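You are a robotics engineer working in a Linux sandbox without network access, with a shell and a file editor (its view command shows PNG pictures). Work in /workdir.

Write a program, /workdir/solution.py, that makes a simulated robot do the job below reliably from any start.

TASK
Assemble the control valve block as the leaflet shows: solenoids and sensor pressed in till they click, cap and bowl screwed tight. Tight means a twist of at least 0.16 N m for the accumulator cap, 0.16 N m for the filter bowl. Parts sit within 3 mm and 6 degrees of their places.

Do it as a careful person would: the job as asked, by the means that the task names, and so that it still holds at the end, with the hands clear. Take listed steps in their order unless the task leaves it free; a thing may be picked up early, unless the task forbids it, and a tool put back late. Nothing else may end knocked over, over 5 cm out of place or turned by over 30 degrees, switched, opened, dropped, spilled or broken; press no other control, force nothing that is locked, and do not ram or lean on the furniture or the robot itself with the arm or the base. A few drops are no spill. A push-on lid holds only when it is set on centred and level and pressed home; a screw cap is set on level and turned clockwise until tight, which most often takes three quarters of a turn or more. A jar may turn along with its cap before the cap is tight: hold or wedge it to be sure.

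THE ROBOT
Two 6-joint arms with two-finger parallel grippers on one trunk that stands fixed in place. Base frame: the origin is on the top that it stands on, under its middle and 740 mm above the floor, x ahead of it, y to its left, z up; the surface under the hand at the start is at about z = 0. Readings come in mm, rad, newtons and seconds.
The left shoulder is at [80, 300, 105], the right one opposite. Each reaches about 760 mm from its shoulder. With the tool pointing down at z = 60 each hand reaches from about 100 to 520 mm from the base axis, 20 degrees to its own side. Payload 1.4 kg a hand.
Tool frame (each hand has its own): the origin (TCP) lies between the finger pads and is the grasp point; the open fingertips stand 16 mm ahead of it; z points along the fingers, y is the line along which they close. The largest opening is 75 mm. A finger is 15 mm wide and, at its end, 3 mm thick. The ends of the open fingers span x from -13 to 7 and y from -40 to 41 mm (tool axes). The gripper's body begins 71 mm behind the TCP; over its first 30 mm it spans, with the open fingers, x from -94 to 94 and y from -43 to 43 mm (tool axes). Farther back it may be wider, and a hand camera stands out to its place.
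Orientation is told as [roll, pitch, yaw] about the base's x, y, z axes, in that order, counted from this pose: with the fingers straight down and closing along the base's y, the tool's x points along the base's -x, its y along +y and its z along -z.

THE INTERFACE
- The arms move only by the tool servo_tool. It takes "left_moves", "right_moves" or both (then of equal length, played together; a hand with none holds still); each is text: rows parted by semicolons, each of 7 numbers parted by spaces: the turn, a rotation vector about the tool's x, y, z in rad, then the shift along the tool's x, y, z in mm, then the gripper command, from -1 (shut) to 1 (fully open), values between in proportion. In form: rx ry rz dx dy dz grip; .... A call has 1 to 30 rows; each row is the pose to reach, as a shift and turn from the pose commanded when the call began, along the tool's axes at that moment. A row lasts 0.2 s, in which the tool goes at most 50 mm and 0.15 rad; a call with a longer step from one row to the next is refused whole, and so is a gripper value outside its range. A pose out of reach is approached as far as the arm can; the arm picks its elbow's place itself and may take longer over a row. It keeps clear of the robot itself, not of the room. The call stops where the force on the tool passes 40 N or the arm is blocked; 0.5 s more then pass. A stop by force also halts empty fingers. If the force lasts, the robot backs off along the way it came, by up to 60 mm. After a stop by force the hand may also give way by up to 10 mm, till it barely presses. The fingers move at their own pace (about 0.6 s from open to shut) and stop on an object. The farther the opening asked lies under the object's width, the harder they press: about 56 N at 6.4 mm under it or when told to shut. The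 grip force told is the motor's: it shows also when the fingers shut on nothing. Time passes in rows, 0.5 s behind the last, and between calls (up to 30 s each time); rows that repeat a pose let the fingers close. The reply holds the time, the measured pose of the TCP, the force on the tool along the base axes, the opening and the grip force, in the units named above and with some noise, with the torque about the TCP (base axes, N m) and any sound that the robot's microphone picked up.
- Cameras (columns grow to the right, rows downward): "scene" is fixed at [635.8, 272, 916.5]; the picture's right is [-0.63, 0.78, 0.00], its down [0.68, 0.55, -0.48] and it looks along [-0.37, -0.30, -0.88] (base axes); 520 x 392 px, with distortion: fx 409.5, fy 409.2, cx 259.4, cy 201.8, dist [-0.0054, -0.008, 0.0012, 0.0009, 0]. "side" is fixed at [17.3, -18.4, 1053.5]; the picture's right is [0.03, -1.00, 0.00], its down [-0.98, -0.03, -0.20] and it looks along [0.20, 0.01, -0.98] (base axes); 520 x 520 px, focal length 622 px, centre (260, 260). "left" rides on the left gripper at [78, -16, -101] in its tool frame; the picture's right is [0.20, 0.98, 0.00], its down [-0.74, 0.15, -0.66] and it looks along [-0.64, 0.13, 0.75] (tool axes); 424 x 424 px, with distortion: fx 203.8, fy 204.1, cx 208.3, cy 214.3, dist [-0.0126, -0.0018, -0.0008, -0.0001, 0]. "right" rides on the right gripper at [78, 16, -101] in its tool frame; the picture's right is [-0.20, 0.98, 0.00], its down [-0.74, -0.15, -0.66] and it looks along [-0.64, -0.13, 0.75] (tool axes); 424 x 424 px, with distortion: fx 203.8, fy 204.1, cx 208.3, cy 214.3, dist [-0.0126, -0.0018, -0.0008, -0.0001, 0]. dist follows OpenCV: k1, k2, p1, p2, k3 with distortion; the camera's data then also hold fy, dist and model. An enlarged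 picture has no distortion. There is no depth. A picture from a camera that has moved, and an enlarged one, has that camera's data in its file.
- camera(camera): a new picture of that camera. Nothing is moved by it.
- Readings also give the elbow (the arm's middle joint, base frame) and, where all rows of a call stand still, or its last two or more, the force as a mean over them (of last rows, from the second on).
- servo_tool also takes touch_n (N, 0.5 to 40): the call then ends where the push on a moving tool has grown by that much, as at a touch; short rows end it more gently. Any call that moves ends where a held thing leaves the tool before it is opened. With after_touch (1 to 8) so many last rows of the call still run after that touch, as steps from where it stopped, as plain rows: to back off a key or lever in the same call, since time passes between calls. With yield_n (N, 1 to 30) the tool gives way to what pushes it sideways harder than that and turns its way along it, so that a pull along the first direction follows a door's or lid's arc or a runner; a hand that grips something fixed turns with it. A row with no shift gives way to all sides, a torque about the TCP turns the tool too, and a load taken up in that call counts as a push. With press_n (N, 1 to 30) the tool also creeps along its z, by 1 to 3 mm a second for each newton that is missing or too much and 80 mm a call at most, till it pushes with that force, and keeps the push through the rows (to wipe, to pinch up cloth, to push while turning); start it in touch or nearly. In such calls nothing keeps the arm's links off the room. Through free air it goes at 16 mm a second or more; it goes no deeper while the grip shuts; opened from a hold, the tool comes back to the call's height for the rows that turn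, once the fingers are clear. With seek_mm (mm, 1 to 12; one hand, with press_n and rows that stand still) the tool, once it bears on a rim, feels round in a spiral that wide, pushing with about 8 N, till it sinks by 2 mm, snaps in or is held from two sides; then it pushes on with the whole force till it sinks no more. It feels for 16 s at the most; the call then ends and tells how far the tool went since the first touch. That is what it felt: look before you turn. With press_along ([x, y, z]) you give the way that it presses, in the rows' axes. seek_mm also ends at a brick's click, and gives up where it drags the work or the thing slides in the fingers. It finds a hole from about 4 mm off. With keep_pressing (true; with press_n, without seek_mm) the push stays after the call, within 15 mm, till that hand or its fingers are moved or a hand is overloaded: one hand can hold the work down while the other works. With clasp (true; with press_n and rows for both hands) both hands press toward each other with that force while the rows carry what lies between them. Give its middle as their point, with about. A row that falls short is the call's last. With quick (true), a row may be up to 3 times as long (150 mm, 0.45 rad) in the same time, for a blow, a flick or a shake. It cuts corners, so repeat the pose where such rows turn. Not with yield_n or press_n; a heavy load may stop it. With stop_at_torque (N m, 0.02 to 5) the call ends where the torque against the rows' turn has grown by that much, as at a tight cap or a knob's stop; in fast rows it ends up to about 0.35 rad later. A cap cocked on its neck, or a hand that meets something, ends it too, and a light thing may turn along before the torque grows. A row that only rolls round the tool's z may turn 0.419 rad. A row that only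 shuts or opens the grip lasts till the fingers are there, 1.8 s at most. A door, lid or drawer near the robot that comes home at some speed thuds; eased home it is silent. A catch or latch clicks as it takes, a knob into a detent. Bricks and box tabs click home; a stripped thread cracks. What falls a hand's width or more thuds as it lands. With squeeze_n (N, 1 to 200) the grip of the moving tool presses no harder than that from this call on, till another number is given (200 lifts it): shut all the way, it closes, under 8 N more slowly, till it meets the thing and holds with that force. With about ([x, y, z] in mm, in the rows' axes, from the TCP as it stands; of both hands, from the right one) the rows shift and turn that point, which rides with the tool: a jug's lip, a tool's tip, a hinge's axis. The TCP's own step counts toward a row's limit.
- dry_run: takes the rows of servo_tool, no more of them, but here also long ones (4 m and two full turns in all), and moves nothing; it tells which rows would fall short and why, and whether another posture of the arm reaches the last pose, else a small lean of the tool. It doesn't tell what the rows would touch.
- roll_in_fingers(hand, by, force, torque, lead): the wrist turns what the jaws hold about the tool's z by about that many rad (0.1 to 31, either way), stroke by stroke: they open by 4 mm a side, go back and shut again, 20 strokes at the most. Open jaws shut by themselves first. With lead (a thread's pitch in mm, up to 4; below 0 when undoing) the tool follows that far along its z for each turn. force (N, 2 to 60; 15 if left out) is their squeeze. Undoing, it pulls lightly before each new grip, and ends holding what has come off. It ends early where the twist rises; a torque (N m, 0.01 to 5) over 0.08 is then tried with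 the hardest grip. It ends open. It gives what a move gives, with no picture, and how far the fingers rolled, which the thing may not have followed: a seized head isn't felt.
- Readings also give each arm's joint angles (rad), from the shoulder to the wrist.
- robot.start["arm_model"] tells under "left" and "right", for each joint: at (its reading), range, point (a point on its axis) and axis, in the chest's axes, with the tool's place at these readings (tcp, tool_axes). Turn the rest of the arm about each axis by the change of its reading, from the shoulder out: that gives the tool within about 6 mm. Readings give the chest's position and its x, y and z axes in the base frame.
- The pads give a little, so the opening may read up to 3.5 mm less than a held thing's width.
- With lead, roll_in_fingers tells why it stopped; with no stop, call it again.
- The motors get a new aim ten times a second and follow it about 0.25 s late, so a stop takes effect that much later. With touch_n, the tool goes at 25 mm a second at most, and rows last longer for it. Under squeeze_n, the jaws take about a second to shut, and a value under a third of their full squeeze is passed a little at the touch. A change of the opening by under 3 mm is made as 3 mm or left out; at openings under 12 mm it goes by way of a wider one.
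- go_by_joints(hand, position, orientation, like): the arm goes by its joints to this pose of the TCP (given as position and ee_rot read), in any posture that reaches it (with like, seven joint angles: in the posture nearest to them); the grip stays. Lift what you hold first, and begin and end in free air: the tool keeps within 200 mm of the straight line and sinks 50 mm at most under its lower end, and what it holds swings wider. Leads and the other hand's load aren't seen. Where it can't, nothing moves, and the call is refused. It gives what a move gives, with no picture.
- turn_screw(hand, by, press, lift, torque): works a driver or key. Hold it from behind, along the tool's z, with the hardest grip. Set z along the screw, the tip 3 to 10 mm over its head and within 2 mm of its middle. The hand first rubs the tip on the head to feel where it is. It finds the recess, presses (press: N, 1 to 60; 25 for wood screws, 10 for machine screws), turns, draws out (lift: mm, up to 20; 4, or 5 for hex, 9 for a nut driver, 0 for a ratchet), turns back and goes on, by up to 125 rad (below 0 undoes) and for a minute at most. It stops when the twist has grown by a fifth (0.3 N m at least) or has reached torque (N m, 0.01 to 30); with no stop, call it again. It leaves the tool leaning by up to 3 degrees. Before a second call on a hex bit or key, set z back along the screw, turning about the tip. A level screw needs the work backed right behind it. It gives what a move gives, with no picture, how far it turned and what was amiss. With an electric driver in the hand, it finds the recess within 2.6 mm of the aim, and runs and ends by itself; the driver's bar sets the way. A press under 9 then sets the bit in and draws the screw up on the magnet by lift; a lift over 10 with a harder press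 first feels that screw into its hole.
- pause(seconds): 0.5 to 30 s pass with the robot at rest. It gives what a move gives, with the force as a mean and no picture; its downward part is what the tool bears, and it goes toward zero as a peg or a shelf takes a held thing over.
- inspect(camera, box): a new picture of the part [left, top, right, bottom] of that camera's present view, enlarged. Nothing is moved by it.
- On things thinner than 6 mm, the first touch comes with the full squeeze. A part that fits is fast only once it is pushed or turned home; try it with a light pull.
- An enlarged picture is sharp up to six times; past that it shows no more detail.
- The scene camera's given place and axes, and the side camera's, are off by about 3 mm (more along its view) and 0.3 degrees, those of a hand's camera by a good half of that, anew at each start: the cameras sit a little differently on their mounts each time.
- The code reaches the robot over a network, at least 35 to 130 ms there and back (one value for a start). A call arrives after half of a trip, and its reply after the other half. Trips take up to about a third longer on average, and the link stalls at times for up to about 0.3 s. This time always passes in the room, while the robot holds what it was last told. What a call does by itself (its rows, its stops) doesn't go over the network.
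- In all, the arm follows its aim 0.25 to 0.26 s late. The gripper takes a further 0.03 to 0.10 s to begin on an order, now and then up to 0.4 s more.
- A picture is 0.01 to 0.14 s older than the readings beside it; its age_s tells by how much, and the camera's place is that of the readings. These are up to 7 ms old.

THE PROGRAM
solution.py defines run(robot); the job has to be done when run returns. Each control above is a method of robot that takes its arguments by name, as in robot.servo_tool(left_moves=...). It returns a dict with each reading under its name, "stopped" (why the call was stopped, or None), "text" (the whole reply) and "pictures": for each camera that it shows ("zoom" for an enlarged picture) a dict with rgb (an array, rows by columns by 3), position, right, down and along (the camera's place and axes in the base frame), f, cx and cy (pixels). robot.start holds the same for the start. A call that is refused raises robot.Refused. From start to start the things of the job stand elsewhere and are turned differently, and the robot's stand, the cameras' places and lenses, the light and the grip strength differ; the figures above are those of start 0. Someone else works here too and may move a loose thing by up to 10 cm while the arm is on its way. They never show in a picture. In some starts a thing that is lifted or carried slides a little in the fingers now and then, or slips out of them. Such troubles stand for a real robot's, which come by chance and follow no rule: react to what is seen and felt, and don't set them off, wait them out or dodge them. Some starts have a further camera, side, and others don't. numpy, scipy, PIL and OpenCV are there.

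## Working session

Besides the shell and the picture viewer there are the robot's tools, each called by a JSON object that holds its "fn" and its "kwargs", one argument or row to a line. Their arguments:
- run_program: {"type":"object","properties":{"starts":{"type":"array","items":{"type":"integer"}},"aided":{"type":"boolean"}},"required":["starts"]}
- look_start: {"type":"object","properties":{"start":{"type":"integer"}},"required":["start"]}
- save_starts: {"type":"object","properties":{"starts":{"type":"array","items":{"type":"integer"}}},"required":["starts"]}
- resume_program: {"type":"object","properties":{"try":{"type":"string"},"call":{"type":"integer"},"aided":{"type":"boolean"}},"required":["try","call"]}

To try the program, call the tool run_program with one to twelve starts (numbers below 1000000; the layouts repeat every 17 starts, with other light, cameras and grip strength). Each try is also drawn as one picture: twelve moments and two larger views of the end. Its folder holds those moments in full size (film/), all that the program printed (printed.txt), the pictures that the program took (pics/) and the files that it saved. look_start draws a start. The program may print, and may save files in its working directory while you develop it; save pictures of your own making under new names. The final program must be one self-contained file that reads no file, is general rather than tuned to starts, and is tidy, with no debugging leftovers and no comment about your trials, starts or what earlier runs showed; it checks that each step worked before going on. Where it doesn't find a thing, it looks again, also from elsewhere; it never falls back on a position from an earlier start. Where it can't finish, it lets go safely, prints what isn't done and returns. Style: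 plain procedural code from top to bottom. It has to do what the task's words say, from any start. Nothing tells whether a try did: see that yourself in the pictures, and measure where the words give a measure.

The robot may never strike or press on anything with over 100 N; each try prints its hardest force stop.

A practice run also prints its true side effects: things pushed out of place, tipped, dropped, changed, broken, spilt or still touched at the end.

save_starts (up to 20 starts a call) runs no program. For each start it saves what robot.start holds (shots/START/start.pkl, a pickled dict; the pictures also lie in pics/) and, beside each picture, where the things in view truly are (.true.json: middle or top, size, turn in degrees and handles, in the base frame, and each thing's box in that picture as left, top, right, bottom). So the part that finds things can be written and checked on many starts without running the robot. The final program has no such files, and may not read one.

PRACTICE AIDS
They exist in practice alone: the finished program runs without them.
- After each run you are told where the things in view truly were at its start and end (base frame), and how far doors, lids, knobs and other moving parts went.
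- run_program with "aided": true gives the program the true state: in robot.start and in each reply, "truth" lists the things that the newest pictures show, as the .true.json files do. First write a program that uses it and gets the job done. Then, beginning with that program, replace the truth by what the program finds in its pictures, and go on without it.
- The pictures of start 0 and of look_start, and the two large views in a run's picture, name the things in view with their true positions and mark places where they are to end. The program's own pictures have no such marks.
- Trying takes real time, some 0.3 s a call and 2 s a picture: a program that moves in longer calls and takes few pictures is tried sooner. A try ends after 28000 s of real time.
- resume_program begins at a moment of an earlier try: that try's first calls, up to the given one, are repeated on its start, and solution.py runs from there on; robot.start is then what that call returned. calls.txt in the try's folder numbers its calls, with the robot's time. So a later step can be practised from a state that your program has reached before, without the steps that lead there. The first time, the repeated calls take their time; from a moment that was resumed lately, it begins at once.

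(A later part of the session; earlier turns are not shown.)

```bash
cd /workdir; cat src/b_pics2.py; cat src/c_move.py
```

```text
# ---------------------------------------------------------------- the parts' looks

@lru_cache(None)
def part_shape(kind):
    """The radius at every quarter mm of height, and points and tangents on all the part's circular edges."""
    profile = PROFILES[kind]
    radii = np.zeros(int(4 * HEIGHT[kind]) + 2)
    for (r0, z0, _), (r1, z1, _) in zip(profile, profile[1:]):
        radii[int(4 * z0) + 1:int(4 * z1) + 1] = np.linspace(r0, r1, int(4 * z1) - int(4 * z0))
    circles = [circle((0, 0, z), r, int(12 + 3 * r)) for r, z, _ in profile if r]
    return radii, np.vstack([c[0] for c in circles]), np.vstack([c[1] for c in circles])


def in_sight(kind, points, eye):
    """Which of these points, in the part's own frame, the part itself does not hide from the eye."""
    radii = part_shape(kind)[0]
    way = points[:, None] + np.r_[0.6, 1.2, np.arange(2, 46, 1.5)][:, None] * unit(eye - points)[:, None]
    level = np.clip(np.ceil(4 * way[..., 2]), 0, len(radii) - 1).astype(np.intp)
    return (np.hypot(way[..., 0], way[..., 1]) >= radii[level] - 0.05).all(1)


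def part_edges(kind, eye):
    """Points and tangents on the edges that a part shows to an eye, all in its own frame."""
    pieces = [part_shape(kind)[1:]]
    away, heading = np.hypot(*eye[:2]), np.arctan2(eye[1], eye[0])
    for (r, z0, _), (r1, z1, _) in zip(PROFILES[kind], PROFILES[kind][1:]):
        if r == r1 and 0 < r < away:
            for a in heading + np.arccos(r / away) * np.array([1, -1]):
                x, y = r * np.cos(a), r * np.sin(a)
                pieces.append(segment((x, y, z0), (x, y, z1), int((z1 - z0) / 1.2) + 1))
    points, tangents = (np.vstack(v) for v in zip(*pieces))
    seen = in_sight(kind, points, eye)
    return points[seen], tangents[seen]


def part_outline(kind, lowest=0.0):
    """A part's outline from some height up, without what the block hides."""
    def outline(T, eye):
        points, tangents = part_edges(kind, carry(inverse(T), eye))
        seen = (points[:, 2] >= lowest) & ~behind_block(carry(T, points) + UP, eye)
        return points[seen], tangents[seen], np.zeros((seen.sum(), 3))
    return outline


@lru_cache(None)
def template(kind, elevation, upright):
    """Edge points with tangents, and face points with colours, of a part seen from +x, so many degrees up."""
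    sight = about_y(-np.radians(elevation))[:, 0]
    middle = HEIGHT[kind] / 2 * UP
    points, tangents = part_edges(kind, middle + 250 * sight)
    seams = [z for (_, _, below), (_, z, above) in zip(PROFILES[kind], PROFILES[kind][1:]) if below != above]
    clear = in_sight(kind, points, middle - 900 * sight) | np.isin(points[:, 2], seams + [0, HEIGHT[kind]])
    lowest = RACK_DEPTH if kind in BORES and upright else 0
    clear &= points[:, 2] >= lowest
    edges = np.flatnonzero(clear)[np.linspace(0, clear.sum() - 1, 60).astype(int)]
    spots, colours, areas = [], [], []
    for (r0, z0, colour), (r1, z1, _) in zip(PROFILES[kind], PROFILES[kind][1:]):
        for share in (0.25, 0.5, 0.75):
            r, z = r0 + share * (r1 - r0), z0 + share * (z1 - z0)
            ring = circle((0, 0, z), r, 19)[0]
            facing = (unit(ring * [1, 1, 0]) * (z1 - z0) + UP * (r0 - r1)) @ sight
            steep = facing > 0.3 * np.hypot(r1 - r0, z1 - z0)
            spots.append(ring)
            areas.append(r * facing * steep * (z >= lowest) * in_sight(kind, ring, middle + 250 * sight))
            colours += [colour + (' tipped' if not upright else '' if r0 == r1 else ' end')] * len(ring)
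    total = np.cumsum(np.concatenate(areas))
    faces = np.searchsorted(total, (np.arange(36) + 0.5) / 36 * total[-1])
    return points[edges], tangents[edges], np.vstack(spots)[faces], np.array(colours)[faces]


def feature_maps(view):
    """Lightness and two hues against the table's colour, and the direction of edges as doubled angles."""
    if view.maps is None:
        table = np.median(pixels_at(view.rgb, table_pixels(view)), 0)
        r, g, b = np.moveaxis(np.log((cv2.GaussianBlur(view.rgb, (0, 0), 0.7) + 12) / (table + 12)), 2, 0)
        tones = np.dstack([(r + g + b) / 3, r - g, b - (r + g) / 2])
        slopes = [cv2.Sobel(tones, -1, 1 - k, k) / 8 for k in (0, 1)]
        field = ((slopes[0] + 1j * slopes[1]) ** 2).sum(2)
        field /= np.abs(field) + 0.04 ** 2
        busy = cv2.dilate(cv2.blur(np.abs(field), (2, 2)) * view.free, np.ones((35, 35)))
        field = cv2.GaussianBlur(np.dstack([field.real, field.imag]), (0, 0), 0.8)
        bright = np.clip(0.6 * np.log(267 / (table + 12)).mean(), 0.05, 0.2)
        white = np.clip(tones[..., 0] / bright, 0, 1) * np.clip(4 * tones[..., 1] / bright, 0, 1)
        white *= tones[..., 2] > -0.35
        view.maps = SimpleNamespace(tones=tones, busy=busy, white=white, edges=field[..., 0] + 1j * field[..., 1])
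    return view.maps


def table_pixels(view):
    spots = np.mgrid[60:540:8, -700:700:8, 0:1].reshape(3, -1).T.astype(float)
    uv = project(view, spots)
    good = (pixels_at(view.free, uv) > 0) & ~behind_block(spots, view.pose[:3, 3])
    good &= np.linalg.norm(spots - view.pose[:3, 3], axis=1) < 450
    return uv[good]


def behind_block(points, eye):
    """Which points the block or its plate hides from the eye."""
    back = inverse(block_pose())
    start, way = carry(back, eye), carry(back, points) - carry(back, eye) + 1e-9
    hidden = False
    for (x0, x1, y0, y1), top in ((BLOCK_FACE, 0), (BLOCK_PLATE, PLATE_TOP - BLOCK_TOP)):
        a, b = (np.array([x0, y0, -99]) - start) / way, (np.array([x1, y1, top]) - start) / way
        enter, leave = np.minimum(a, b).max(-1), np.maximum(a, b).min(-1)
        hidden = hidden | (enter < leave) & (enter < 1) & (leave > 0)
    return hidden


def behind_parts(points, eye, skip):
    """Which points the known parts hide from the eye."""
    hidden, way = np.zeros(len(points), bool), eye - points
    length = np.hypot(way[:, 0], way[:, 1]) + 1e-6
    for x, y, radius, top in part_posts(skip):
        to = [x, y] - points[:, :2]
        along = (to * way[:, :2]).sum(1) / length
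        half = np.sqrt(np.maximum(radius ** 2 + along ** 2 - (to ** 2).sum(1), 0))
        hidden |= (half > 0) & (along > 0) & (points[:, 2] + way[:, 2] * (along - half) / length < top)
    return hidden


def part_posts(skip):
    """Upright cylinders, as x, y, radius and top, round the known parts."""
    found = []
    for part in S.parts:
        if part is not skip and part.pose is not None:
            radius, height, slope = RADIUS[part.kind], HEIGHT[part.kind], np.hypot(*part.pose[:2, 2])
            for z in (np.linspace(0, height, 5) if slope > 0.1 else [height]):
                x, y, top = carry(part.pose, z * UP)
                found.append((x, y, radius, top + slope * radius))
    return found


def uncovered(view, mask, points):
    """Which points of these laid templates show in a view."""
    eye, shown = view.pose[:3, 3], pixels_at(mask, project(view, points))
    near = behind_block(points[:, ::9] + UP, eye).any(1)
    shown[near] *= ~behind_block(points[near] + UP, eye)
    return shown


def lay_template(view, kind, middles, axis):
    """Groups of these guessed places, with the template's points and tangents laid there."""
    sight, feet = unit(view.pose[:3, 3] - middles), middles - axis * HEIGHT[kind] / 2
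    sine = sight @ axis
    out = unit(sight - sine[:, None] * axis)
    frames = np.stack([out, np.cross(axis, out), 0 * out + axis], 1).astype(np.float32)
    levels = np.clip(np.rint(np.degrees(np.arcsin(np.clip(sine, -1, 1))) / 6), -14, 14).astype(int) * 6
    for level in np.unique(levels):
        group = np.flatnonzero(levels == level)
        points, tangents, spots, colours = template(kind, level, bool(axis[2] > 0.7))
        at, frame = feet[group, None], frames[group]
        yield group, at + points @ frame, tangents @ frame, at + spots @ frame, colours


# Lightness, red against green and blue against yellow, as logarithms of the ratio to the table: means and spreads.
TONES = {
    'green': ((-1.1, -0.9, -0.1), (0.6, 0.35, 0.15)), 'red': ((-0.6, 1.15, -0.7), (0.6, 0.4, 0.3)),
    'blue': ((-0.9, -0.5, 0.95), (0.6, 0.25, 0.35)), 'yellow': ((-0.3, 0.3, -1.7), (0.5, 0.15, 0.55)),
    'dark': ((-1.35, 0.04, 0.0), (0.4, 0.08, 0.12)), 'dark end': ((-0.85, 0.07, 0.02), (0.5, 0.06, 0.08)),
    'slate': ((-1.05, -0.03, 0.09), (0.25, 0.05, 0.05)), 'slate end': ((-0.25, 0.04, 0.08), (0.45, 0.05, 0.05)),
    'steel': ((-0.55, -0.01, 0.01), (0.25, 0.05, 0.05)), 'steel end': ((0.15, 0.07, -0.02), (0.35, 0.06, 0.06)),
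    'white': ((0.05, 0.08, -0.07), (0.3, 0.05, 0.08)), 'white end': ((0.43, 0.08, -0.03), (0.25, 0.06, 0.07)),
    'brass': ((-0.6, 0.2, -0.55), (0.45, 0.08, 0.25)), 'orange': ((-1.0, 0.5, -1.05), (0.3, 0.1, 0.25)),
    'olive': ((-0.7, 0.16, -0.7), (0.25, 0.07, 0.18)),
}


def worth(view, points):
    """How much a view counts at these points: most from near by, and nothing where they are hidden."""
    eye = view.pose[:3, 3]
    shown = (pixels_at(view.free, project(view, points)) > 0) & ((points - eye) @ view.pose[:3, 2] > 50)
    return (shown & ~behind_block(points, eye)) * (200 / np.maximum(np.linalg.norm(points - eye, axis=-1), 200)) ** 3


def likeness(view, mask, kind, middles, axis):
    """How much each guessed place looks like the part in this view, and how much the view counts there."""
    maps, weight, score = feature_maps(view), worth(view, middles), np.zeros(len(middles))
    weight[weight < 0.06] = 0
    busy = np.flatnonzero((weight > 0) & (pixels_at(maps.busy, project(view, middles)) > 0.5))
    for group, points, tangents, spots, colours in lay_template(view, kind, middles[busy], axis):
        uv = project(view, points)
        along = unit(project(view, points + 0.2 * tangents) - uv) @ np.array([1, -1j])
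        free = uncovered(view, mask, points)
        edges = -((pixels_at(maps.edges, uv) * along ** 2).real * free).sum(1) / (free.sum(1) + 3)
        weight[busy[group]] *= free.mean(1) ** 3
        uv = project(view, spots)
        means, spreads = np.array([TONES.get(c, TONES[c.split()[0]]) for c in colours]).transpose(1, 0, 2)
        alike = np.exp(-(((pixels_at(maps.tones, uv) - means) / spreads) ** 2).sum(2) / 8)
        faces = (colours[:, None] == np.unique(colours)).astype(float)
        free = uncovered(view, mask, spots)
        counts = free @ faces
        shares = np.log(((alike * free) @ faces + 0.3) / (counts + 0.6))
        score[busy[group]] = np.maximum(edges, 0) * np.exp((shares * counts).sum(1) / (counts.sum(1) + 1e-9))
    return score, weight


def likeness_map(views, kind, middles, axis, skip=None):
    """The likeness over a grid of places, as a mean over the views, each allowed to be a cell off."""
    total, weights = np.zeros((2, *middles.shape[:2]))
    for view in views:
        found = likeness(view, clear_mask(view, skip), kind, middles.reshape(-1, 3), axis)
        score, weight = (v.reshape(total.shape) for v in found)
        total += weight * (score + cv2.dilate(score, np.ones((3, 3)))) / 2
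        weights += weight
    return total / (weights + 0.1)


def grid_of(xs, ys, z=0.0):
    return np.stack(np.meshgrid(xs, ys, [z], indexing='ij'), -1)[:, :, 0]


def spot_parts(views, wanted, xs, ys):
    """Upright places on the table for the wanted kinds, as (kind, pose, likeness); the least doubtful go first."""
    grid = grid_of(xs, ys)
    maps = {kind: likeness_map(views, kind, grid + HEIGHT[kind] / 2 * UP, UP) for kind in set(wanted)}
    wanted, found = list(wanted), []
    while wanted:
        near = {kind: cv2.dilate(maps[kind], np.ones((5, 5))) for kind in wanted}
        leads = {kind: maps[kind] - 0.5 * np.max([near[other] * (other != kind) for other in near], 0) for kind in near}
        kind = max(leads, key=lambda each: leads[each].max())
        best = np.unravel_index(leads[kind].argmax(), grid.shape[:2])
        found.append((kind, pose(grid[best]), maps[kind][best]))
        wanted.remove(kind)
        for other, merit in maps.items():
            merit[np.linalg.norm(grid - grid[best], axis=2) < RADIUS[kind] + RADIUS[other] + 3] = 0
    return found


def looks_like(view, kind, T):
    """Whether the thing at T is of this kind, rather than of another."""
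    near, axis, merits = np.arange(-6, 6.1, 1.5), T[:3, 2], {}
    for other in PROFILES:
        places = middle_of(kind, T) + grid_of(near, near, abs(axis[2]) * (HEIGHT[other] - HEIGHT[kind]) / 2)
        merits[other] = likeness(view, view.free, other, places.reshape(-1, 3), axis)[0].max()
    note('   like', kind, '%.2f %.2f' % (merits[kind], sorted(merits.values())[-2]))
    return merits[kind] >= 0.8 * max(merits.values())


def surface_grid(xs, ys):
    """A grid laid over the table, the block's plate and its face."""
    grid = grid_of(xs, ys)
    x, y, _ = np.moveaxis(carry(inverse(block_pose()), grid), 2, 0)
    for (x0, x1, y0, y1), top in ((BLOCK_PLATE, PLATE_TOP), (BLOCK_FACE, BLOCK_TOP)):
        grid[(x0 < x) & (x < x1) & (y0 < y) & (y < y1), 2] = top
    return grid


def likely_poses(views, kind, xs, ys, slopes):
    """Poses that look like a part, the best first: standing on either end, or lying at one of these slopes."""
    grid = surface_grid(xs, ys)
    odds = np.where(grid[..., 2] < BLOCK_TOP, 1.0, 0.6)
    for x, y, radius, _ in part_posts(None):
        odds[np.linalg.norm(grid[..., :2] - [x, y], axis=2) < radius + 0.6 * RADIUS[kind]] = 0
    axes = np.vstack([UP, -UP] + [circle(np.sin(a) * UP, np.cos(a), int(32 * np.cos(a)))[0] for a in slopes])
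    heights = np.abs(axes[:, 2]) * HEIGHT[kind] / 2 + np.hypot(axes[:, 0], axes[:, 1]) * RADIUS[kind]
    merits = np.array([(0.9 + 0.1 * axis[2]) * odds * likeness_map(views, kind, grid + height * UP, axis)
                       for axis, height in zip(axes, heights)])
    while merits.max(initial=0) > 0.06:
        way, row, column = np.unravel_index(merits.argmax(), merits.shape)
        middle, axis = grid[row, column] + heights[way] * UP, axes[way]
        note('   candidate', kind, 'merit %.2f' % merits.max(), middle, axis)
        merits[axes @ axis > 0.85] *= np.linalg.norm(grid[..., :2] - middle[:2], axis=2) > 15
        yield pose(middle - axis * HEIGHT[kind] / 2, turn(swing(UP, axis)))


def whiteness(views, points):
    """How white the views agree that these points are."""
    total, weights = np.zeros((2, *points.shape[:-1]))
    for view in views:
        weight = worth(view, points)
        total += weight * pixels_at(feature_maps(view).white, project(view, points))
        weights += weight
    return total / (weights + 0.02)


def find_leaflet(views):
    """The pose of the middle of the leaflet's lower edge; x points away from the robot."""
    width, depth, height = LEAFLET
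    across, up = np.linspace(-0.45, 0.45, 9) * width, np.linspace(0.05, 0.6, 6)
    inside = [(6 * depth / height, y, 6) for y in across]
    inside += [(t * depth, side * (width / 2 - 6), t * height) for t in up for side in (1, -1)]
    outside = [(-8, y, 0) for y in across]
    outside += [(t * depth, side * (width / 2 + 8), t * height) for t in up for side in (1, -1)]
    signs = np.r_[np.ones(len(inside)), -np.ones(len(outside))]
    centre = np.array([S.estimate[0] + 200, S.estimate[1], 0.0])
    for steps, counts in (((10, 20, 0.07), (10, 14, 6)), ((3, 5, 0.02), (4, 5, 4))):
        x, y, yaw = np.meshgrid(*[c + s * np.arange(-n, n + 1) for c, s, n in zip(centre, steps, counts)])
        places = np.c_[x.ravel(), y.ravel(), yaw.ravel()]
        points = np.array(inside + outside) @ Rotation.from_euler('z', -places[:, 2]).as_matrix()
        white = whiteness(views, (points + places[:, None] * [1, 1, 0]).astype(np.float32))
        centre = places[(white @ signs).argmax()]
    return pose((*centre[:2], 0), about_z(centre[2]))


def find_holders(views):
    """Points on the low white holders that are bolted to the table."""
    grid = np.mgrid[40:600:6, -480:480:6, 14:15].transpose(1, 2, 3, 0)[:, :, 0] + [0, S.estimate[1], 0]
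    white = (whiteness(views, grid) > 0.7).astype(np.uint8)
    points = grid[cv2.morphologyEx(white, cv2.MORPH_OPEN, np.ones((2, 2))) > 0]
    apart = [np.linalg.norm(points[:, :2] - part.pose[:2, 3], axis=1) > RADIUS[part.kind] + 6
             for part in S.parts if part.kind not in BORES and part.pose is not None]
    return points[np.all([carry(inverse(S.leaflet), points)[:, 0] < -15] + apart, 0)]


# ---------------------------------------------------------------- moving

TREMOR = 0.008 * np.array([0.5, 0.5, -1, 1, 1, 1])
OVERRUN = 70.0          # how far the hand goes on after it has lost what it held


def grip_value(width):
    return float(np.clip(width / 37.5 - 1, -1, 1))


def rows_for(hand, aims):
    """The rows for tool poses as the motors read them."""
    arm = S.arms[hand]
    steps = [inverse(arm.aim) @ aim for aim in aims]
    rows = [(*turn_vector(step[:3, :3]), *step[:3, 3], grip_value(arm.grip)) for step in steps]
    return {hand + '_moves': '; '.join(' '.join('%.5f' % v for v in row) for row in rows)}


def aims_for(hand, poses):
    return [tool_pose(hand, motor_angles(hand, T)) for T in poses]


def robot_allows(hand, way, goals):
    """Whether the robot, which keeps its fingers clear of itself, would go on from this way to each of these poses."""
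    way = way[::len(way) // 20 + 1]
    text = S.robot.dry_run(**rows_for(hand, aims_for(hand, way + goals)))['text']
    short = re.search(r'fall short: row ([\d, ]*\d)', text)
    if short: note('   dry', len(way), len(goals), text[:200])
    return short is None or int(short[1].split(',')[-1]) <= len(way)


def send(hand, aims, pushing=False):
    """Command tool poses, as the motors read them, one row each."""
    arm, start = S.arms[hand], carry(hand_pose(hand), TIP)
    reply = take_readings(S.robot.servo_tool(**rows_for(hand, aims)))
    fell_short = not pushing and np.linalg.norm(arm.read[:3, 3] - aims[-1][:3, 3]) > 12
    arm.aim = arm.read if reply['stopped'] or fell_short else aims[-1]
    S.clicked |= re.search(r'^heard.*(snap|click)', reply['text'], re.MULTILINE) is not None
    if reply['stopped'] or fell_short or 'heard' in reply['text']: note('   !!', reply['stopped'], fell_short, re.findall('heard.*', reply['text']), arm.width, arm.force)
    if arm.held is not None and arm.width < 3:
        part, arm.held = arm.held, None
        way = carry(hand_pose(hand), TIP) - start
        part.last = start + unit(way) * max(0.0, np.linalg.norm(way) - OVERRUN)
        raise Trouble('the %s slipped out of the fingers' % part.kind)
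    return reply


def paced(start, poses, speed):
    """Rows through these poses at so many mm a row, starting and ending gently."""
    poses = [start] + list(poses)
    steps = [difference(b, a) for a, b in zip(poses, poses[1:])]
    lengths = [max(np.linalg.norm(s[:3]) / speed, np.linalg.norm(s[3:]) / min(0.14, speed / 100), 1e-6) for s in steps]
    ends = np.cumsum(lengths)
    count = int(np.ceil(ends[-1])) + (ends[-1] > 1.5)
    pace = np.ones(count)
    pace[[0, -1]] = 0.5
    rows = []
    for place in np.cumsum(pace) / pace.sum() * ends[-1]:
        i = min(np.searchsorted(ends, place), len(steps) - 1)
        rows.append(nudged(poses[i], steps[i] * (1 - (ends[i] - place) / lengths[i])))
    return rows


def follow(hand, poses, speed=40.0):
    """Take the tool through these true poses."""
    rows = paced(S.arms[hand].aim, aims_for(hand, poses), speed)
    for first in range(0, len(rows), 30):
        reply = send(hand, rows[first:first + 30])
        if reply['stopped']:
            break
    return reply


def arc(hand, start, end):
    """Poses from start to end, swinging about the arm's base and leaning as the joints need."""
    base = arm_base(hand)
    ends = []
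    for T in (start, end):
        out = carry(T, TIP) - base
        heading = np.arctan2(out[1], out[0])
        ends.append((np.array([np.hypot(*out[:2]), heading, out[2]]), about_z(-heading) @ T[:3, :3]))
    (a, Ra), (b, Rb) = ends
    yaws = [np.arctan2(-R[0, 1], R[1, 1]) for R in (Ra, Rb)]
    rest = turn_vector(about_z(-yaws[1]) @ Rb @ (about_z(-yaws[0]) @ Ra).T)
    count = int(max(np.linalg.norm(difference(end, start)[:3]) / 12, abs(yaws[1] - yaws[0]) / 0.1,
                    np.linalg.norm(rest) / 0.1)) + 1
    poses = []
    for share in np.arange(1, count) / count:
        radius, heading, height = a + share * (b - a)
        R = about_z(heading + yaws[0] + share * (yaws[1] - yaws[0])) @ turn(share * rest) @ about_z(-yaws[0]) @ Ra
        tip = base + [radius * np.cos(heading), radius * np.sin(heading), height]
        poses.append(within_reach(hand, pose(tip - R @ TIP, R)))
    return poses + [end]


def move(hand, goal, speed=10.0):
    """Go straight to a pose near by."""
    if follow(hand, [goal], speed)['stopped']:
        raise Trouble('the %s hand was stopped' % hand)


def rise(hand, height, speed=15.0):
    """Go straight up, leaning only where the joints need it."""
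    here = hand_pose(hand)
    poses = [within_reach(hand, raised(here, h)) for h in np.linspace(0, height, int(height / 10) + 2)[1:]]
    follow(hand, [T for T in poses if T is not None] or [here], speed)


def settle(hand, goal, within=0.5):
    """Stand exactly at a pose. A dying tremor frees the joints from their friction; what is left over is corrected."""
    arm, q = S.arms[hand], motor_angles(hand, goal)
    tremor = [tool_pose(hand, q + size * TREMOR) for size in (1, 1, -0.8, -0.8, 0.6, 0.6, -0.4, -0.4, 0.2, 0.2, 0, 0)]
    far = 0
    for gain in (0.9, 0.6, 0.5, 0.5, 0.5):
        if send(hand, paced(arm.aim, tremor[-1:], 10)[-18:] + tremor)['stopped']:
            raise Trouble('the %s hand was stopped' % hand)
        miss = difference(goal, hand_pose(hand))
        far = far + 1 if np.linalg.norm(miss[:3]) > 4.5 else 0
        if far > 1:
            raise Trouble('the %s hand is held up' % hand)
        arm.aim = nudged(arm.aim, -gain * miss)
        note('   settle', miss * [1, 1, 1, 57, 57, 57])
        if np.hypot(*miss[:2]) < within and abs(miss[2]) < 3 * within:
            break


def ease_off(hand):
    arm = S.arms[hand]
    send(hand, paced(arm.aim, [arm.read], 8))


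def push_down(hand, force):
    """Push straight down till something clicks or the push has grown to this force, then ease off."""
    arm, start = S.arms[hand], S.arms[hand].aim
    for depth in range(4, 81, 4):
        reply = send(hand, [raised(start, 2 - depth), raised(start, -depth)], pushing=True)
        note('   push', depth, arm.read[:3, 3] - start[:3, 3], arm.force, arm.width)
        if S.clicked or reply['stopped'] or arm.force[2] > force:
            break
    ease_off(hand)


def set_grip(hand, width):
    S.arms[hand].grip = width
    return send(hand, [S.arms[hand].aim] * 2)


def begin(robot):
    vars(S).clear()
    S.robot, S.parts, S.holders, S.leaflet, S.working = robot, [], np.zeros((0, 3)), None, 'right'
    S.shunned, S.tried_spots, S.clicked = [], [], False
    S.arms = {hand: SimpleNamespace(grip=75.0, held=None, hold=None) for hand in HANDS}
    S.estimate = np.r_[300.0, 0.0, 0.0, ARM_GUESS, ARM_GUESS]
    S.covariance = np.diag(np.r_[15.0, 15.0, 0.06, ARM_SPREAD, ARM_SPREAD] ** 2)
    take_readings(robot.start)
    for hand, arm in S.arms.items():
        arm.aim = arm.read
        arm.view = make_view(hand, robot.start['pictures'][hand])
```

```bash
cd /workdir; cat src/e_find.py
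```

```text
# ---------------------------------------------------------------- looking round

LOOK_HEIGHT = 135.0


def look_pose(hand, heading, radius, yaw=0.0, lean=-0.1):
    tip = arm_base(hand) * [1, 1, 0] + [radius * np.cos(heading), radius * np.sin(heading), LOOK_HEIGHT]
    return within_reach(hand, stance(hand, tip, yaw, lean))


def go_to(hand, T, width=0.0):
    take_turn(hand)
    travel(hand, T, width)


def find_block():
    """Sweep the table until the block's rings show."""
    for radius, hand, heading in product((290, 200, 370), HANDS, (-0.7, -1.15, -0.2, 0.4)):
        go_to(hand, look_pose(hand, heading * SIDE[hand], radius))
        view = snap(hand)
        T, merit = search_rings(view, np.arange(170, 480, 5.0), np.arange(-450, 450, 5.0), np.arange(-0.3, 0.31, 0.06))
        S.estimate[:3] = T[0, 3], T[1, 3], np.arctan2(T[1, 0], T[0, 0])
        if merit > 0.45 and sight_block(view) is not None:
            return
    raise Trouble('the block was not found')


def table_grid(step, centre=None, reach=None):
    """The x and y of a grid over the work area, or over the part of it round a point."""
    xs, ys = np.arange(40, S.estimate[0] + 280, step), S.estimate[1] + np.arange(-470, 470, step)
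    if centre is None:
        return xs, ys
    return xs[np.abs(xs - centre[0]) < reach], ys[np.abs(ys - centre[1]) < reach]


def imagined_view(hand, T):
    view = SimpleNamespace(**vars(S.arms[hand].plain))
    view.pose = T @ view.mount
    return view


def share_in_view(hand, T, points, skip):
    """The share of these points that neither the block nor a part hides from the camera at this tool pose."""
    eye = imagined_view(hand, T).pose[:3, 3]
    return np.mean(~behind_block(points + UP, eye) & ~behind_parts(points, eye, skip))


def pose_to_see(hand, point, yaw, lean):
    """The tool pose at looking height from which a point shows well clear of the fingers."""
    T = stance(hand, point, yaw, lean)
    eye, ray = imagined_view(hand, T).pose[:3, 3], T[:3, :3] @ [-0.28, 0, 0.96]
    way = (eye[2] + LOOK_HEIGHT - 2 * point[2]) / -ray[2]
    return shifted(T, point - way * ray - eye)


def best_look(points, skip=None):
    """The hand and its pose that show these points best."""
    best, most, middle, cylinders = None, -np.inf, points.mean(0), posts()
    for hand in HANDS:
        for lean in (0.3, 0.05, -0.2, 0.55, 0.8):
            for yaw in (0, 0.5, -0.5, 1, -1, 1.5, -1.5):
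                T = pose_to_see(hand, middle, yaw, lean)
                merit = 20 * share_in_view(hand, T, points, skip) - abs(yaw) - 4 * abs(lean - 0.3)
                merit -= np.linalg.norm(middle - arm_base(hand)) / 100
                if merit > most and reach_margin(hand, T) > 0.02 and hand_gap(hand, T, 0, cylinders) > 15:
                    best, most = (hand, T), merit
    return best


def covering_looks(xs, ys, planned=()):
    """Looks, as (hand, pose), that show every place of this grid from about two sides."""
    points = surface_grid(xs, ys).reshape(-1, 3) + 8 * UP
    cylinders, choices = posts(), []
    for hand in HANDS:
        for heading in np.arange(-1.25, 1.3, 0.25):
            for radius, yaw in ((175, 0), (175, 1.3), (175, -1.3), (260, 0), (350, 0), (440, 0)):
                T = look_pose(hand, heading, radius, yaw)
                if T is not None and T[0, 3] < S.estimate[0] + 150 and hand_gap(hand, T, 0, cylinders) > 20:
                    choices.append((hand, T))
    views = [imagined_view(*look) for look in list(planned) + choices]
    gains = np.minimum([worth(view, points) * ~behind_parts(points, view.pose[:3, 3], None) for view in views], 0.4)
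    seen, looks = gains[:len(planned)].sum(0), list(planned)
    while True:
        added = (np.sqrt(np.minimum(seen + gains[len(planned):], 0.7)) - np.sqrt(np.minimum(seen, 0.7))).sum(1)
        if added.max() < 0.003 * len(points) + 0.8:
            break
        looks.append(choices[added.argmax()])
        seen = seen + gains[len(planned) + added.argmax()]
    return sorted(looks, key=lambda look: (look[0] != S.working, look[0], joint_angles(*look)[0]))


def take_looks(looks):
    views = []
    for hand, T in looks:
        go_to(hand, T)
        views.append(sighted(hand))
    for view in views:
        view.pose = camera_pose(view, S.estimate)
    return [view for view in views if len(table_pixels(view)) > 60]


def survey():
    """Find the block, calibrate both arms on it, and find the parts and what else stands about."""
    for hand in HANDS:
        S.arms[hand].grip = 0.0
        rise(hand, 40)
        S.arms[hand].plain = snap(hand)
    find_block()
    planned = []
    for hand in HANDS:
        out = (block_pose()[:3, 3] - arm_base(hand))[:2]
        planned += [(hand, look_pose(hand, np.arctan2(out[1], out[0]), min(np.linalg.norm(out), 450), yaw, lean))
                    for yaw, lean in ((0, 0.1), (-0.8, 0.37), (0.8, 0.2), (0, 0.65))]
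    for y in (60, -60):
        planned.append(best_look(carry(block_pose(), segment((BLOCK_FACE[1] + 8, y - 50, -44),
                                                             (BLOCK_FACE[1] + 8, y + 50, -44), 9)[0])))
    views = take_looks(covering_looks(*table_grid(25), list(filter(None, planned))))
    S.leaflet = find_leaflet(views)
    for kind, T, merit in spot_parts(views, list(PROFILES) + ['solenoid'] * 3, *table_grid(3)):
        note('   spotted', kind, T[:3, 3], '%.2f' % merit)
        S.parts.append(SimpleNamespace(kind=kind, pose=T if merit > 0.18 else None, last=T[:3, 3], fitted=False))
    S.holders = find_holders(views)


# ---------------------------------------------------------------- making sure of a part

FINE = [3, 2, 1.6, 1.5, 1.2, 1.2]


def close_up(hand, kind, T):
    return snap(hand, middle_of(kind, T), 1.4 * np.hypot(HEIGHT[kind], 2 * RADIUS[kind]))


def best_fit(view, mask, outline, starts, spread):
    """The best of the fits from these starts; the first one is favoured."""
    fits = [fit_outline([(view, mask)], outline, T, spread, FINE) for T in starts]
    return max(fits, key=lambda fit: fit.matched * fit.share * (1.2 if fit is fits[0] else 1))


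def measure(hand, kind, T, skip=None):
    """The fit of a part that is about at T, in an enlarged picture; None if no such part shows there.

    It is fitted both ways round. A poor fit is bettered by trying the part tilted, nearer and farther.
    """
    close, middle = close_up(hand, kind, T), middle_of(kind, T)
    mask, ray = clear_mask(close, skip), unit(middle - close.pose[:3, 3])
    outline = part_outline(kind, RACK_DEPTH * (kind in BORES and T[2, 2] > 0.7))
    ends = (np.eye(4), pose(HEIGHT[kind] * UP, about_x(np.pi)))
    if abs(T[2, 2]) > 0.7:
        starts = [shifted(T, way * unit(ray * [1, 1, 0])) for way in (0, 3, -3)]
        spread = spread_of([3, 3, 2], [0.004, 0.004, 1e-4])
    else:
        starts = [turned_about(shifted(T, way * T[:3, 2]), middle, angle * UP)
                  for way in (0, 3, -3) for angle in (0, 0.1, -0.1, 0.2, -0.2)]
        spread = spread_of([3, 3, 2], [0.01, 0.01, 0.1])
    fit, other = (best_fit(close, mask, outline, [each @ end for each in starts], spread) for end in ends)
    note('measure', kind, 'moved', middle_of(kind, fit.pose) - middle, 'at', middle_of(kind, fit.pose), fit.pose[:3, 2], 'share %.2f least %.2f' % (fit.share, fit.least), fit.matched, 'reversed %.2f' % other.share)
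    fit = other = other if other.share > fit.share + 0.04 + 0.08 * T[2, 2] else fit
    before, spread = 0.0, spread_of(3, 0.1)
    while before + 0.03 < other.share < 0.8:
        before, T = other.share, other.pose
        starts = [turned_about(T @ end, middle_of(kind, T), T[:3, :3] @ vector)
                  for end in ends for vector in circle((0, 0, 0), 0.2, 8)[0]]
        starts = [shifted(each, way * ray) for each in (best_fit(close, mask, outline, starts, spread).pose, T)
                  for way in (0, 7, -7, 14, -14)]
        other = best_fit(close, mask, outline, starts, spread)
        note('   other', middle_of(kind, other.pose), other.pose[:3, 2], 'share %.2f least %.2f' % (other.share, other.least), other.matched)
        fit = other if other.share > fit.share + 0.1 else fit
    sure = fit.share > 0.62 and fit.least > 0.5 and fit.matched > 30
    return fit if sure and part_hull(kind, fit.pose)[:, 2].min() > -6 else None


def identify(hand, view, kind, guess):
    """The pose of a part of this kind near a guess; None if there is none, or something else."""
    fit = measure(hand, kind, guess)
    plain = fit is not None and kind not in BORES and fit.least > 0.8 and fit.matched > 120
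    return fit.pose if plain or fit is not None and looks_like(view, kind, fit.pose) else None


def best_shift(view, part, reach):
    """The best likeness of a part within some reach of its pose, and the pose that has it."""
    near = np.arange(-reach, reach + 0.1, 1.5)
    shifts = grid_of(near, near)
    merit = likeness_map([view], part.kind, middle_of(part.kind, part.pose) + shifts, part.pose[:3, 2], part)
    shift = shifts[np.unravel_index(merit.argmax(), merit.shape)] * (merit.max() > 0.05)
    note('shift', part.kind, 'merit %.2f' % merit.max(), shift)
    return merit.max(), shifted(part.pose, shift)


def sighted(hand):
    """A new view, put right by the block where that shows."""
    view = snap(hand)
    sight_block(view)
    return view


def examine(hand, part, reach):
    """The pose of a loose part within some reach of where it was; None if it is not there."""
    fit = measure(hand, part.kind, best_shift(sighted(hand), part, reach)[1], part)
    return None if fit is None else fit.pose


def notice_moves(hand, view, target):
    """Look for loose parts that somebody has put near the target."""
    def firmness(part):
        return 0 if part.pose is None else 1 + (best_shift(view, part, 3)[0] > 0.15), np.linalg.norm(part.last - spot)

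    grid = grid_of(*table_grid(3, target.last, 100))
    others = [part for part in S.parts if not part.fitted and (part is not target or part.pose is None)]
    for kind in sorted({part.kind for part in others}) if grid.size else ():
        merit = likeness_map([view], kind, grid + HEIGHT[kind] / 2 * UP, UP)
        spot = grid[np.unravel_index(merit.argmax(), merit.shape)]
        if merit.max() > 0.25: note('   stray?', kind, spot, '%.2f' % merit.max())
        T = identify(hand, view, kind, pose(spot)) if merit.max() > 0.25 else None
        if T is not None:
            place_at(min([part for part in others if part.kind == kind], key=firmness), T)


def place_at(part, T):
    """Keep a part's new pose, or None for not known, and the last place at which it was thought to be."""
    part.pose = T
    part.last = part.last if T is None else middle_of(part.kind, T)


def look_at(part):
    """Go and look at a loose part, however it has come to rest. Its pose is None afterwards if it is not there."""
    look = best_look(part_hull(part.kind, part.pose), part)
    if look is None:
        part.pose = None
        return
    go_to(*look)
    view = sighted(look[0])
    expected, part.pose = best_shift(view, part, 12)[1], None
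    others = likely_poses([view], part.kind, *table_grid(2, part.last, 25), (0, 0.4, -0.4, 0.8, -0.8, 1.2, -1.2))
    for guess in chain([expected], islice(others, 3)):
        place_at(part, identify(look[0], view, part.kind, guess))
        if part.pose is not None:
            break
    notice_moves(look[0], view, part)


def locate(part):
    """Make sure where a loose part is. If it has gone, search round that place first, then all over the table."""
    def untried(T):
        return all(np.linalg.norm(middle_of(part.kind, T) - other) > 20 for other in tried)

    if part.pose is not None:
        look_at(part)
    centre, tried = part.last, []
    for reach, step, guesses in ((135, 20, 4), (240, 25, 5), (2000, 25, 10)):
        if part.pose is None:
            views = take_looks(covering_looks(*table_grid(step, centre, reach)))
            note('search', part.kind, centre, reach, len(views))
            poses = likely_poses(views, part.kind, *table_grid(3, centre, reach), [LYING_SLOPE.get(part.kind, 0)])
            for T in islice(filter(untried, poses), guesses):
                place_at(part, T)
                tried.append(part.last)
                look_at(part)
                if part.pose is not None:
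                    break
    if part.pose is None:
        part.last = centre
        raise Trouble('the %s was not found' % part.kind)
```

```bash
cd /workdir; cat src/d_plan.py
```

```text
# ---------------------------------------------------------------- keeping clear

def box_points(low, high, counts):
    return np.stack(np.meshgrid(*[np.linspace(*v) for v in zip(low, high, counts)]), -1).reshape(-1, 3)


@lru_cache(None)
def hand_points(hand, width):
    """Points all over the fingers at this opening, the gripper's body, the wrist and the camera."""
    pieces = [box_points((-94, -44, -85), (8, 44, -62), (7, 6, 2)),
              box_points((-73, -29, -140), (-15, 29, -110), (3, 3, 2)),
              box_points((-135, -35, -205), (-10, 35, -140), (4, 3, 3)),
              box_points((25, -20, -122), (101, 20, -87), (6, 3, 3)) - [0, 17 * SIDE[hand], 0]]
    for z in (16, 11, 5, -2, -10, -19, -29, -40, -52):
        back, thick = (np.interp(-z, (-16, 6, 52), values) for values in ((-5, -25, -92), (3, 7.5, 27)))
        row = box_points((back, width / 2, z), (7, width / 2 + thick, z), (int((7 - back) / 9) + 2, 2, 1))
        pieces += [row, row * [1, -1, 1]]
    return np.vstack(pieces)


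def posts(skip=None):
    """Upright cylinders, as x, y, radius and top, round everything small that stands in the way."""
    found = [(0, 0, 32, 1100), (0, 0, 58, 60)] + [(*arm_base(hand)[:2], 52, 150) for hand in HANDS]
    found += [(*point[:2], 6, 21) for point in S.holders]
    found += [(*carry(block_pose(), (*neck, 0))[:2], 17, BLOCK_TOP + NECK_TOP) for neck in (ACCUMULATOR, FILTER)]
    return np.array(found + part_posts(skip))


def gap(points, cylinders):
    """How near these points come to the cylinders, the block, the arms' feet or the leaflet."""
    low, high = points.min(0) - 30, points.max(0) + 30
    x, y, radius, top = cylinders.T
    near = cylinders[(x + radius > low[0]) & (x - radius < high[0]) & (y + radius > low[1]) & (y - radius < high[1])
                     & (top > low[2])]
    aside = np.linalg.norm(points[:, None, :2] - near[:, :2], axis=2) - near[:, 2]
    least = np.maximum(aside, points[:, 2:] - near[:, 3]).min(initial=30.0)
    local = carry(inverse(block_pose()), points).T
    boxes = [(local, BLOCK_FACE, 0), (local, BLOCK_PLATE, BOLT_TOP - BLOCK_TOP),
             ((points[:, 0], np.abs(points[:, 1]), points[:, 2]), ARM_FOOT, ARM_FOOT_TOP)]
    for (x, y, z), (x0, x1, y0, y1), top in boxes:
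        least = min(least, np.max([x0 - x, x - x1, y0 - y, y - y1, z - top], 0).min())
    if S.leaflet is not None:
        (x, y, z), (width, depth, height) = carry(inverse(S.leaflet), points).T, LEAFLET
        face = (z * depth - x * height) / np.hypot(depth, height)
        least = min(least, np.max([face, np.abs(y) - width / 2, z - height], 0).min() - 4)
    return least


def hand_gap(hand, T, width, cylinders):
    """The room round a hand and what it holds; without cylinders, only that over the table."""
    arm = S.arms[hand]
    points = hand_points(hand, round(width))
    if arm.held is not None:
        points = np.vstack([points, part_hull(arm.held.kind, arm.hold)])
    own, points = upper_arm_gap(hand, T, points), carry(T, points)
    room = (points[:, 2] + np.where(np.linalg.norm(points - carry(T, TIP), axis=1) < 45, 12, 0)).min()
    other_arm = (*arm_base(HANDS[hand == 'left'])[:2], 60, 450)
    return room if cylinders is None else min(room, own, gap(points, np.vstack([cylinders, other_arm])))


def route(hand, start, end, height, radius):
    """Poses from start to end by way of a height, swinging at no more than a radius."""
    ends = []
    for T in (start, end):
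        T = raised(T, max(0.0, height - carry(T, TIP)[2]))
        out = (carry(T, TIP) - arm_base(hand)) * [1, 1, 0]
        excess = np.linalg.norm(out) - np.clip(np.linalg.norm(out), 170, radius)
        ends.append([T, shifted(T, -excess * unit(out))])
    stops = [start] + [within_reach(hand, T) for T in ends[0] + ends[1][::-1]] + [end]
    if any(T is None for T in stops):
        return None
    poses = [T for a, b in zip(stops, stops[1:]) for T in arc(hand, a, b)]
    return None if any(T is None for T in poses) else poses


def clear_route(hand, start, end, widths):
    """The lowest route that keeps well clear at these openings, or else the clearest; None if none will do."""
    cylinders, best, most = posts(), None, -np.inf
    needed = min([14] + [hand_gap(hand, T, w, cylinders) - 3 for T in (start, end) for w in widths])
    for radius, height in [*product((700, 400), (105, 125, 150, 175)), (330, 200)]:
        poses = route(hand, start, end, height, radius)
        if poses is not None:
            room = min(hand_gap(hand, T, w, cylinders) for T in poses for w in widths)
            if room > most:
                best, most = poses, room
            if room >= needed:
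                break
    return best if most >= min(needed, 6) else None


def detours(hand, start, end):
    """Poses to go round by: either end swung aside, and one straight ahead of the arm."""
    swung = [turned_about(raised(T, max(0.0, 140 - carry(T, TIP)[2])), arm_base(hand), angle * UP)
             for angle in (0.4, -0.4, 0.8, -0.8) for T in (end, start)]
    poses = [within_reach(hand, T) for T in swung + [stance(hand, arm_base(hand) + [220, 0, 50], 0, 0.3)]]
    return [T for T in poses if T is not None and hand_gap(hand, T, 75, posts()) > 14]


def find_way(hand, goal, width):
    """Poses through free air to a goal, for the present opening and this one; None if there is no clear way."""
    if goal is None:
        return None
    start, widths = hand_pose(hand), {S.arms[hand].width, width}
    poses = clear_route(hand, start, goal, widths)
    for via in [] if poses else detours(hand, start, goal):
        out, back = clear_route(hand, start, via, widths), clear_route(hand, via, goal, widths)
        if out and back:
            return out + back
    return poses


def travel(hand, goal, width=None):
    """Go to a pose in free air, and change the opening on the way."""
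    arm = S.arms[hand]
    poses = find_way(hand, goal, arm.width if width is None else width)
    if poses is None:
        raise Trouble('there is no clear way for the %s hand' % hand)
    arm.grip = arm.grip if width is None else width
    if follow(hand, poses)['stopped']:
        raise Trouble('the %s hand was stopped on its way' % hand)


def park(hand):
    travel(hand, stance(hand, (250, 480 * SIDE[hand], 150), 0, 0.3))


def take_turn(hand):
    """Get the other hand out of this one's way."""
    if S.working != hand:
        park(S.working)
    S.working = hand


# ---------------------------------------------------------------- choosing a grasp

# For each kind: how far from its foot the fingertips take it when it stands and when it lies, and its width there.
GRASPS = {'piston': (21, 22, 24), 'cap': (10, 19, 39), 'cartridge': (22, 30, 27), 'bowl': (24, 34, 45),
          'sensor': (23, 33, 18), 'solenoid': (21, 30, 28), **{colour: (38, 45, 8) for colour in BORES}}
WIDTH = {kind: grasp[2] for kind, grasp in GRASPS.items()}
WIDE, NARROW = 14.0, 7.0        # how much wider than a part the fingers come down over it
ASKEW = {'cap': 0.35, 'bowl': 0.25, 'piston': 0.2, 'cartridge': 0.15, 'solenoid': 0.1, 'sensor': 0.06}
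LEANS = (0.37, 0.5, 0.25, 0.62, 0.1, 0.75, 0.0, -0.1, -0.2)
YAWS = sorted(np.arange(-1.8, 1.81, 0.15), key=abs)


def by_ends(hold):
    return abs(hold[1, 2]) > 0.7


def lean_for(hold):
    """The lean at which the hand has a part, held so, upright."""
    return np.arctan2(-hold[0, 2], -hold[2, 2])


def grasp_of(hand, T, width, opening):
    """A way to take a part: the hand, its pose, the part's width between the fingers, and their opening."""
    return SimpleNamespace(hand=hand, pose=T, width=width, opening=width + opening)


def merit_of(hand, T, width, rises, cylinders):
    """How good a pose is to work at, by the room round the hand there and at these heights over it.

    Poses like those that the robot refused, or that were tried before, count for less.
    """
    penalty = sum(cost for whose, other, cost in S.shunned
                  if whose == hand and np.linalg.norm((T - other) * [100, 100, 100, 1]) < 25)
    if penalty == np.inf or min(reach_margin(hand, raised(T, h)) for h in rises) < 0.02:
        return -np.inf
    room = min(hand_gap(hand, raised(T, h), width, cylinders) for h in rises)
    return min(room, 15) - 3 * max(0, 6 - room) - penalty if room > 0.5 else -np.inf


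def best_yaw(hand, tip, lean, width, rises, cylinders, tilt=np.zeros(3)):
    """The merit and pose of the best yaw for having the fingertips at a point."""
    best = (-np.inf, None)
    for yaw in YAWS:
        if 15 - 3 * abs(yaw) > best[0]:
            T = turned_about(stance(hand, tip, yaw, lean), tip, tilt)
            merit = merit_of(hand, T, width, rises, cylinders) - 3 * abs(yaw)
            best = (merit, T) if merit > best[0] else best
    return best


def top_of(part):
    return part_hull(part.kind, part.pose)[:, 2].max()


def best_pick(hand, part, lean, opening):
    """The merit and grasp for taking a part that stands on either end."""
    axis, (height, other, width) = part.pose[:3, 2], GRASPS[part.kind]
    tip = carry(part.pose, (height if axis[2] > 0 else HEIGHT[part.kind] - other) * UP)
    rises = np.linspace(0, top_of(part) + 10 - tip[2], 3)
    merit, T = best_yaw(hand, tip, lean, width + opening, rises, posts(skip=part), swing(UP, axis * np.sign(axis[2])))
    return merit, grasp_of(hand, T, width, opening)


def best_place(hand, part, seat, height, lean, spare=0.0):
    """The merit and pose for putting a part in its seat, held so high and with this lean, with some reach to spare."""
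    foot, cylinders = carry(block_pose(), seat.place + seat.home * UP), posts(skip=part)
    beside = cylinders[np.linalg.norm(cylinders[:, :2] - foot[:2], axis=1) > 3]
    rises = (max(0, BLOCK_TOP + 18 - foot[2] - height), seat.first - seat.home + 20 + spare)
    return best_yaw(hand, foot + height * UP, lean, WIDTH[part.kind] + 8, rises, beside)


def plan_carry(part, seat):
    """The best grasp for taking a standing part straight to its seat, as a plan; or None."""
    best, most = None, -np.inf
    for lean in LEANS if tilt_of(part.pose) < 0.5 else ():
        for hand in HANDS:
            cost = 12 * abs(lean - LEANS[0]) + np.linalg.norm(carry(block_pose(), seat.place) - arm_base(hand)) / 100
            if 30 - cost > most:
                merit, grasp = best_pick(hand, part, lean, WIDE)
                if merit + 15 - cost > most:
                    merit += best_place(hand, part, seat, GRASPS[part.kind][0], lean, 15)[0] - cost
                    best, most = ([grasp], merit) if merit > most else (best, most)
    return best


def best_lying_pick(hand, part, opening, way, height, width, across, lean, rolls):
    """The merit and grasp for taking a lying part at a height along it, at the best of these rolls about it.

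    The hand is yawed so far across the part's direction, and leans along it.
    """
    best, cylinders, point = (-np.inf, None), posts(skip=part), carry(part.pose, height * UP)
    over_ground = point[2] - part_hull(part.kind, part.pose)[:, 2].min()
    for roll in rolls:
        R = turn(roll * way) @ about_z(np.arctan2(way[1], way[0]) + across) @ about_y(-lean) @ DOWN
        deeper = min(5.0, over_ground - 3 - 6 * abs(R[2, 0]) - (width + opening) / 2 * abs(R[2, 1]))
        T = pose(point + deeper * turn(roll * way) @ -UP - R @ TIP, R)
        if deeper > -1.5:
            merit = merit_of(hand, T, width + opening, (0, 20, 40), cylinders) - 12 * abs(roll) - 13 * across
            best = (merit, grasp_of(hand, T, width, opening)) if merit > best[0] else best
    return best


def grasps_for(part, opening):
    """All ways to take a part however it stands or lies, the roomiest first. The narrow ones lie all along it."""
    kind, axis = part.kind, part.pose[:3, 2]
    leans = (0.7, 0.6, 0.78, 0.5, 0.37, 0.15, 0.0, -0.2, -0.4, -0.55, -0.63, -0.7)
    if abs(axis[2]) > 0.7:
        found = [best_pick(hand, part, lean, opening) for hand, lean in product(HANDS, leans)]
    else:
        thick = np.flatnonzero(part_shape(kind)[0] > 0.85 * RADIUS[kind]) / 4
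        places = [GRASPS[kind][1:]]
        places += [(z, 2 * RADIUS[kind]) for z in np.linspace(thick[0] + 6, thick[-1] - 6, 3) if opening == NARROW]
        ways = [(*place, 0, lean, (0, 0.25, -0.25, 0.5, -0.5)) for place, lean in product(places, leans)]
        ways += [(HEIGHT[kind] / 2, HEIGHT[kind], np.pi / 2, 0, [roll]) for roll in np.arange(-0.9, 0.91, 0.15)]
        found = [best_lying_pick(hand, part, opening, sign * axis, *way)
                 for hand, way, sign in product(HANDS, ways, (1, -1))]
    return [grasp for merit, grasp in sorted(found, key=lambda each: -each[0]) if merit > -np.inf]


def free_spots(hand, part):
    """Clear places on the table that this hand reaches well; first the roomy, near the block and not yet tried."""
    def cost(spot):
        tried = sum(np.linalg.norm(spot - other) < 60 for other in S.tried_spots)
        return np.linalg.norm(spot - block_pose()[:3, 3]) - 4 * gap(spot + outer, cylinders) + 100 * tried

    spots, cylinders = grid_of(*table_grid(35)).reshape(-1, 3), posts(skip=part)
    away = np.linalg.norm((spots - arm_base(hand))[:, :2], axis=1)
    spots = spots[(230 < away) & (away < 430) & (spots[:, 0] > 130)]
    inner, outer = (circle((0, 0, 5), radius, 12)[0] for radius in (25, 70))
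    return sorted([spot for spot in spots if gap(spot + inner, cylinders) > 28], key=cost)


def landings(hand, part, hold, quarters, least=7.0, first=()):
    """Ways to set a part, held so, on the table, as ((spot, yaw), tool pose); those given come first.

    It ends so many quarter turns from upright. It may be let go a little askew, to keep the hand at least so far
    over the table.
    """
    lean, slack = lean_for(hold), ASKEW.get(part.kind, 0)
    lean -= quarters * np.copysign(np.pi / 2, lean)
    lean += np.clip(np.clip(lean, -0.7, 0.8) - lean, -slack, slack)
    lean, possible = (0.2, quarters == 1) if by_ends(hold) else (lean, abs(lean) < 1.1)
    width, cylinders = (HEIGHT[part.kind] if by_ends(hold) else 2 * RADIUS[part.kind]) + WIDE, posts(skip=part)
    level = stance(hand, np.zeros(3), 0, lean)
    height = -part_hull(part.kind, level @ hold)[:, 2].min()
    room = hand_gap(hand, raised(level, height), width, None)
    if possible and room > least:
        for spot, yaw in chain(first, product(free_spots(hand, part), YAWS)):
            T = stance(hand, spot + height * UP, yaw, lean)
            if merit_of(hand, T, width, (max(0, 8 - room), 40), cylinders) > 7:
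                yield (spot, yaw), T


def at_rest(kind, T):
    """The pose in which a part comes to rest on the table when it is let go at T."""
    lying = unit(unit(T[:3, 2] * [1, 1, 0]) + LYING_SLOPE.get(kind, 0) * UP)
    T = turned_about(T, middle_of(kind, T), swing(T[:3, 2], UP * np.sign(T[2, 2]) if abs(T[2, 2]) > 0.7 else lying))
    return raised(T, -part_hull(kind, T)[:, 2].min())


def imagine(part, T, test):
    """What a test gives for the part at another pose."""
    before, part.pose = part.pose, T
    result = test()
    part.pose = before
    return result


def plan_shift(part, seat, grasps, quarters):
    """A grasp and a way to set the part down with it: upright, or on its side to be stood up next; or None."""
    def serves():
        return plan_shift(part, seat, grasps_for(part, WIDE), 0) if quarters else plan_carry(part, seat)

    tries = 0
    for grasp in grasps:
        hold = inverse(grasp.pose) @ part.pose
        for way, T in islice(landings(grasp.hand, part, hold, quarters), 0, 48, 6):
            tries += 1
            if tries < 40 and imagine(part, at_rest(part.kind, T @ hold), serves):
                return [grasp, quarters, way]
    return None


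def best_plan(part, seat):
    """The simplest plan for a part: a grasp and, if it must be set down on the way, how; or None."""
    plan = plan_carry(part, seat)
    for opening in (WIDE, NARROW):
        if plan is None:
            grasps = grasps_for(part, opening)
            plan = plan_shift(part, seat, grasps, 0) or plan_shift(part, seat, grasps, 1)
    return plan


def over(part, grasp):
    """The pose from which the hand comes down to take a part."""
    return within_reach(grasp.hand, raised(grasp.pose, max(top_of(part) + 25, 70) - carry(grasp.pose, TIP)[2]))


def plan_fetch(part, seat):
    """The best plan for a part that the robot allows, or None."""
    for _ in range(100):
        plan = best_plan(part, seat)
        if plan is None:
            break
        grasp, hand = plan[0], plan[0].hand
        take_turn(hand)
        if S.arms[hand].grip != grasp.opening:
            set_grip(hand, grasp.opening)
        way = find_way(hand, over(part, grasp), grasp.opening)
        around = [shifted(grasp.pose, step) for step in circle((0, 0, -2), 5, 6)[0]]
        descent = [raised(grasp.pose, h) for h in np.linspace(top_of(part) + 10 - carry(grasp.pose, TIP)[2], 0, 3)]
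        allowed = way is not None and robot_allows(hand, way, descent + around)
        S.shunned.append((hand, grasp.pose, 15 if allowed else np.inf))
        if allowed:
            return plan
    return None
```

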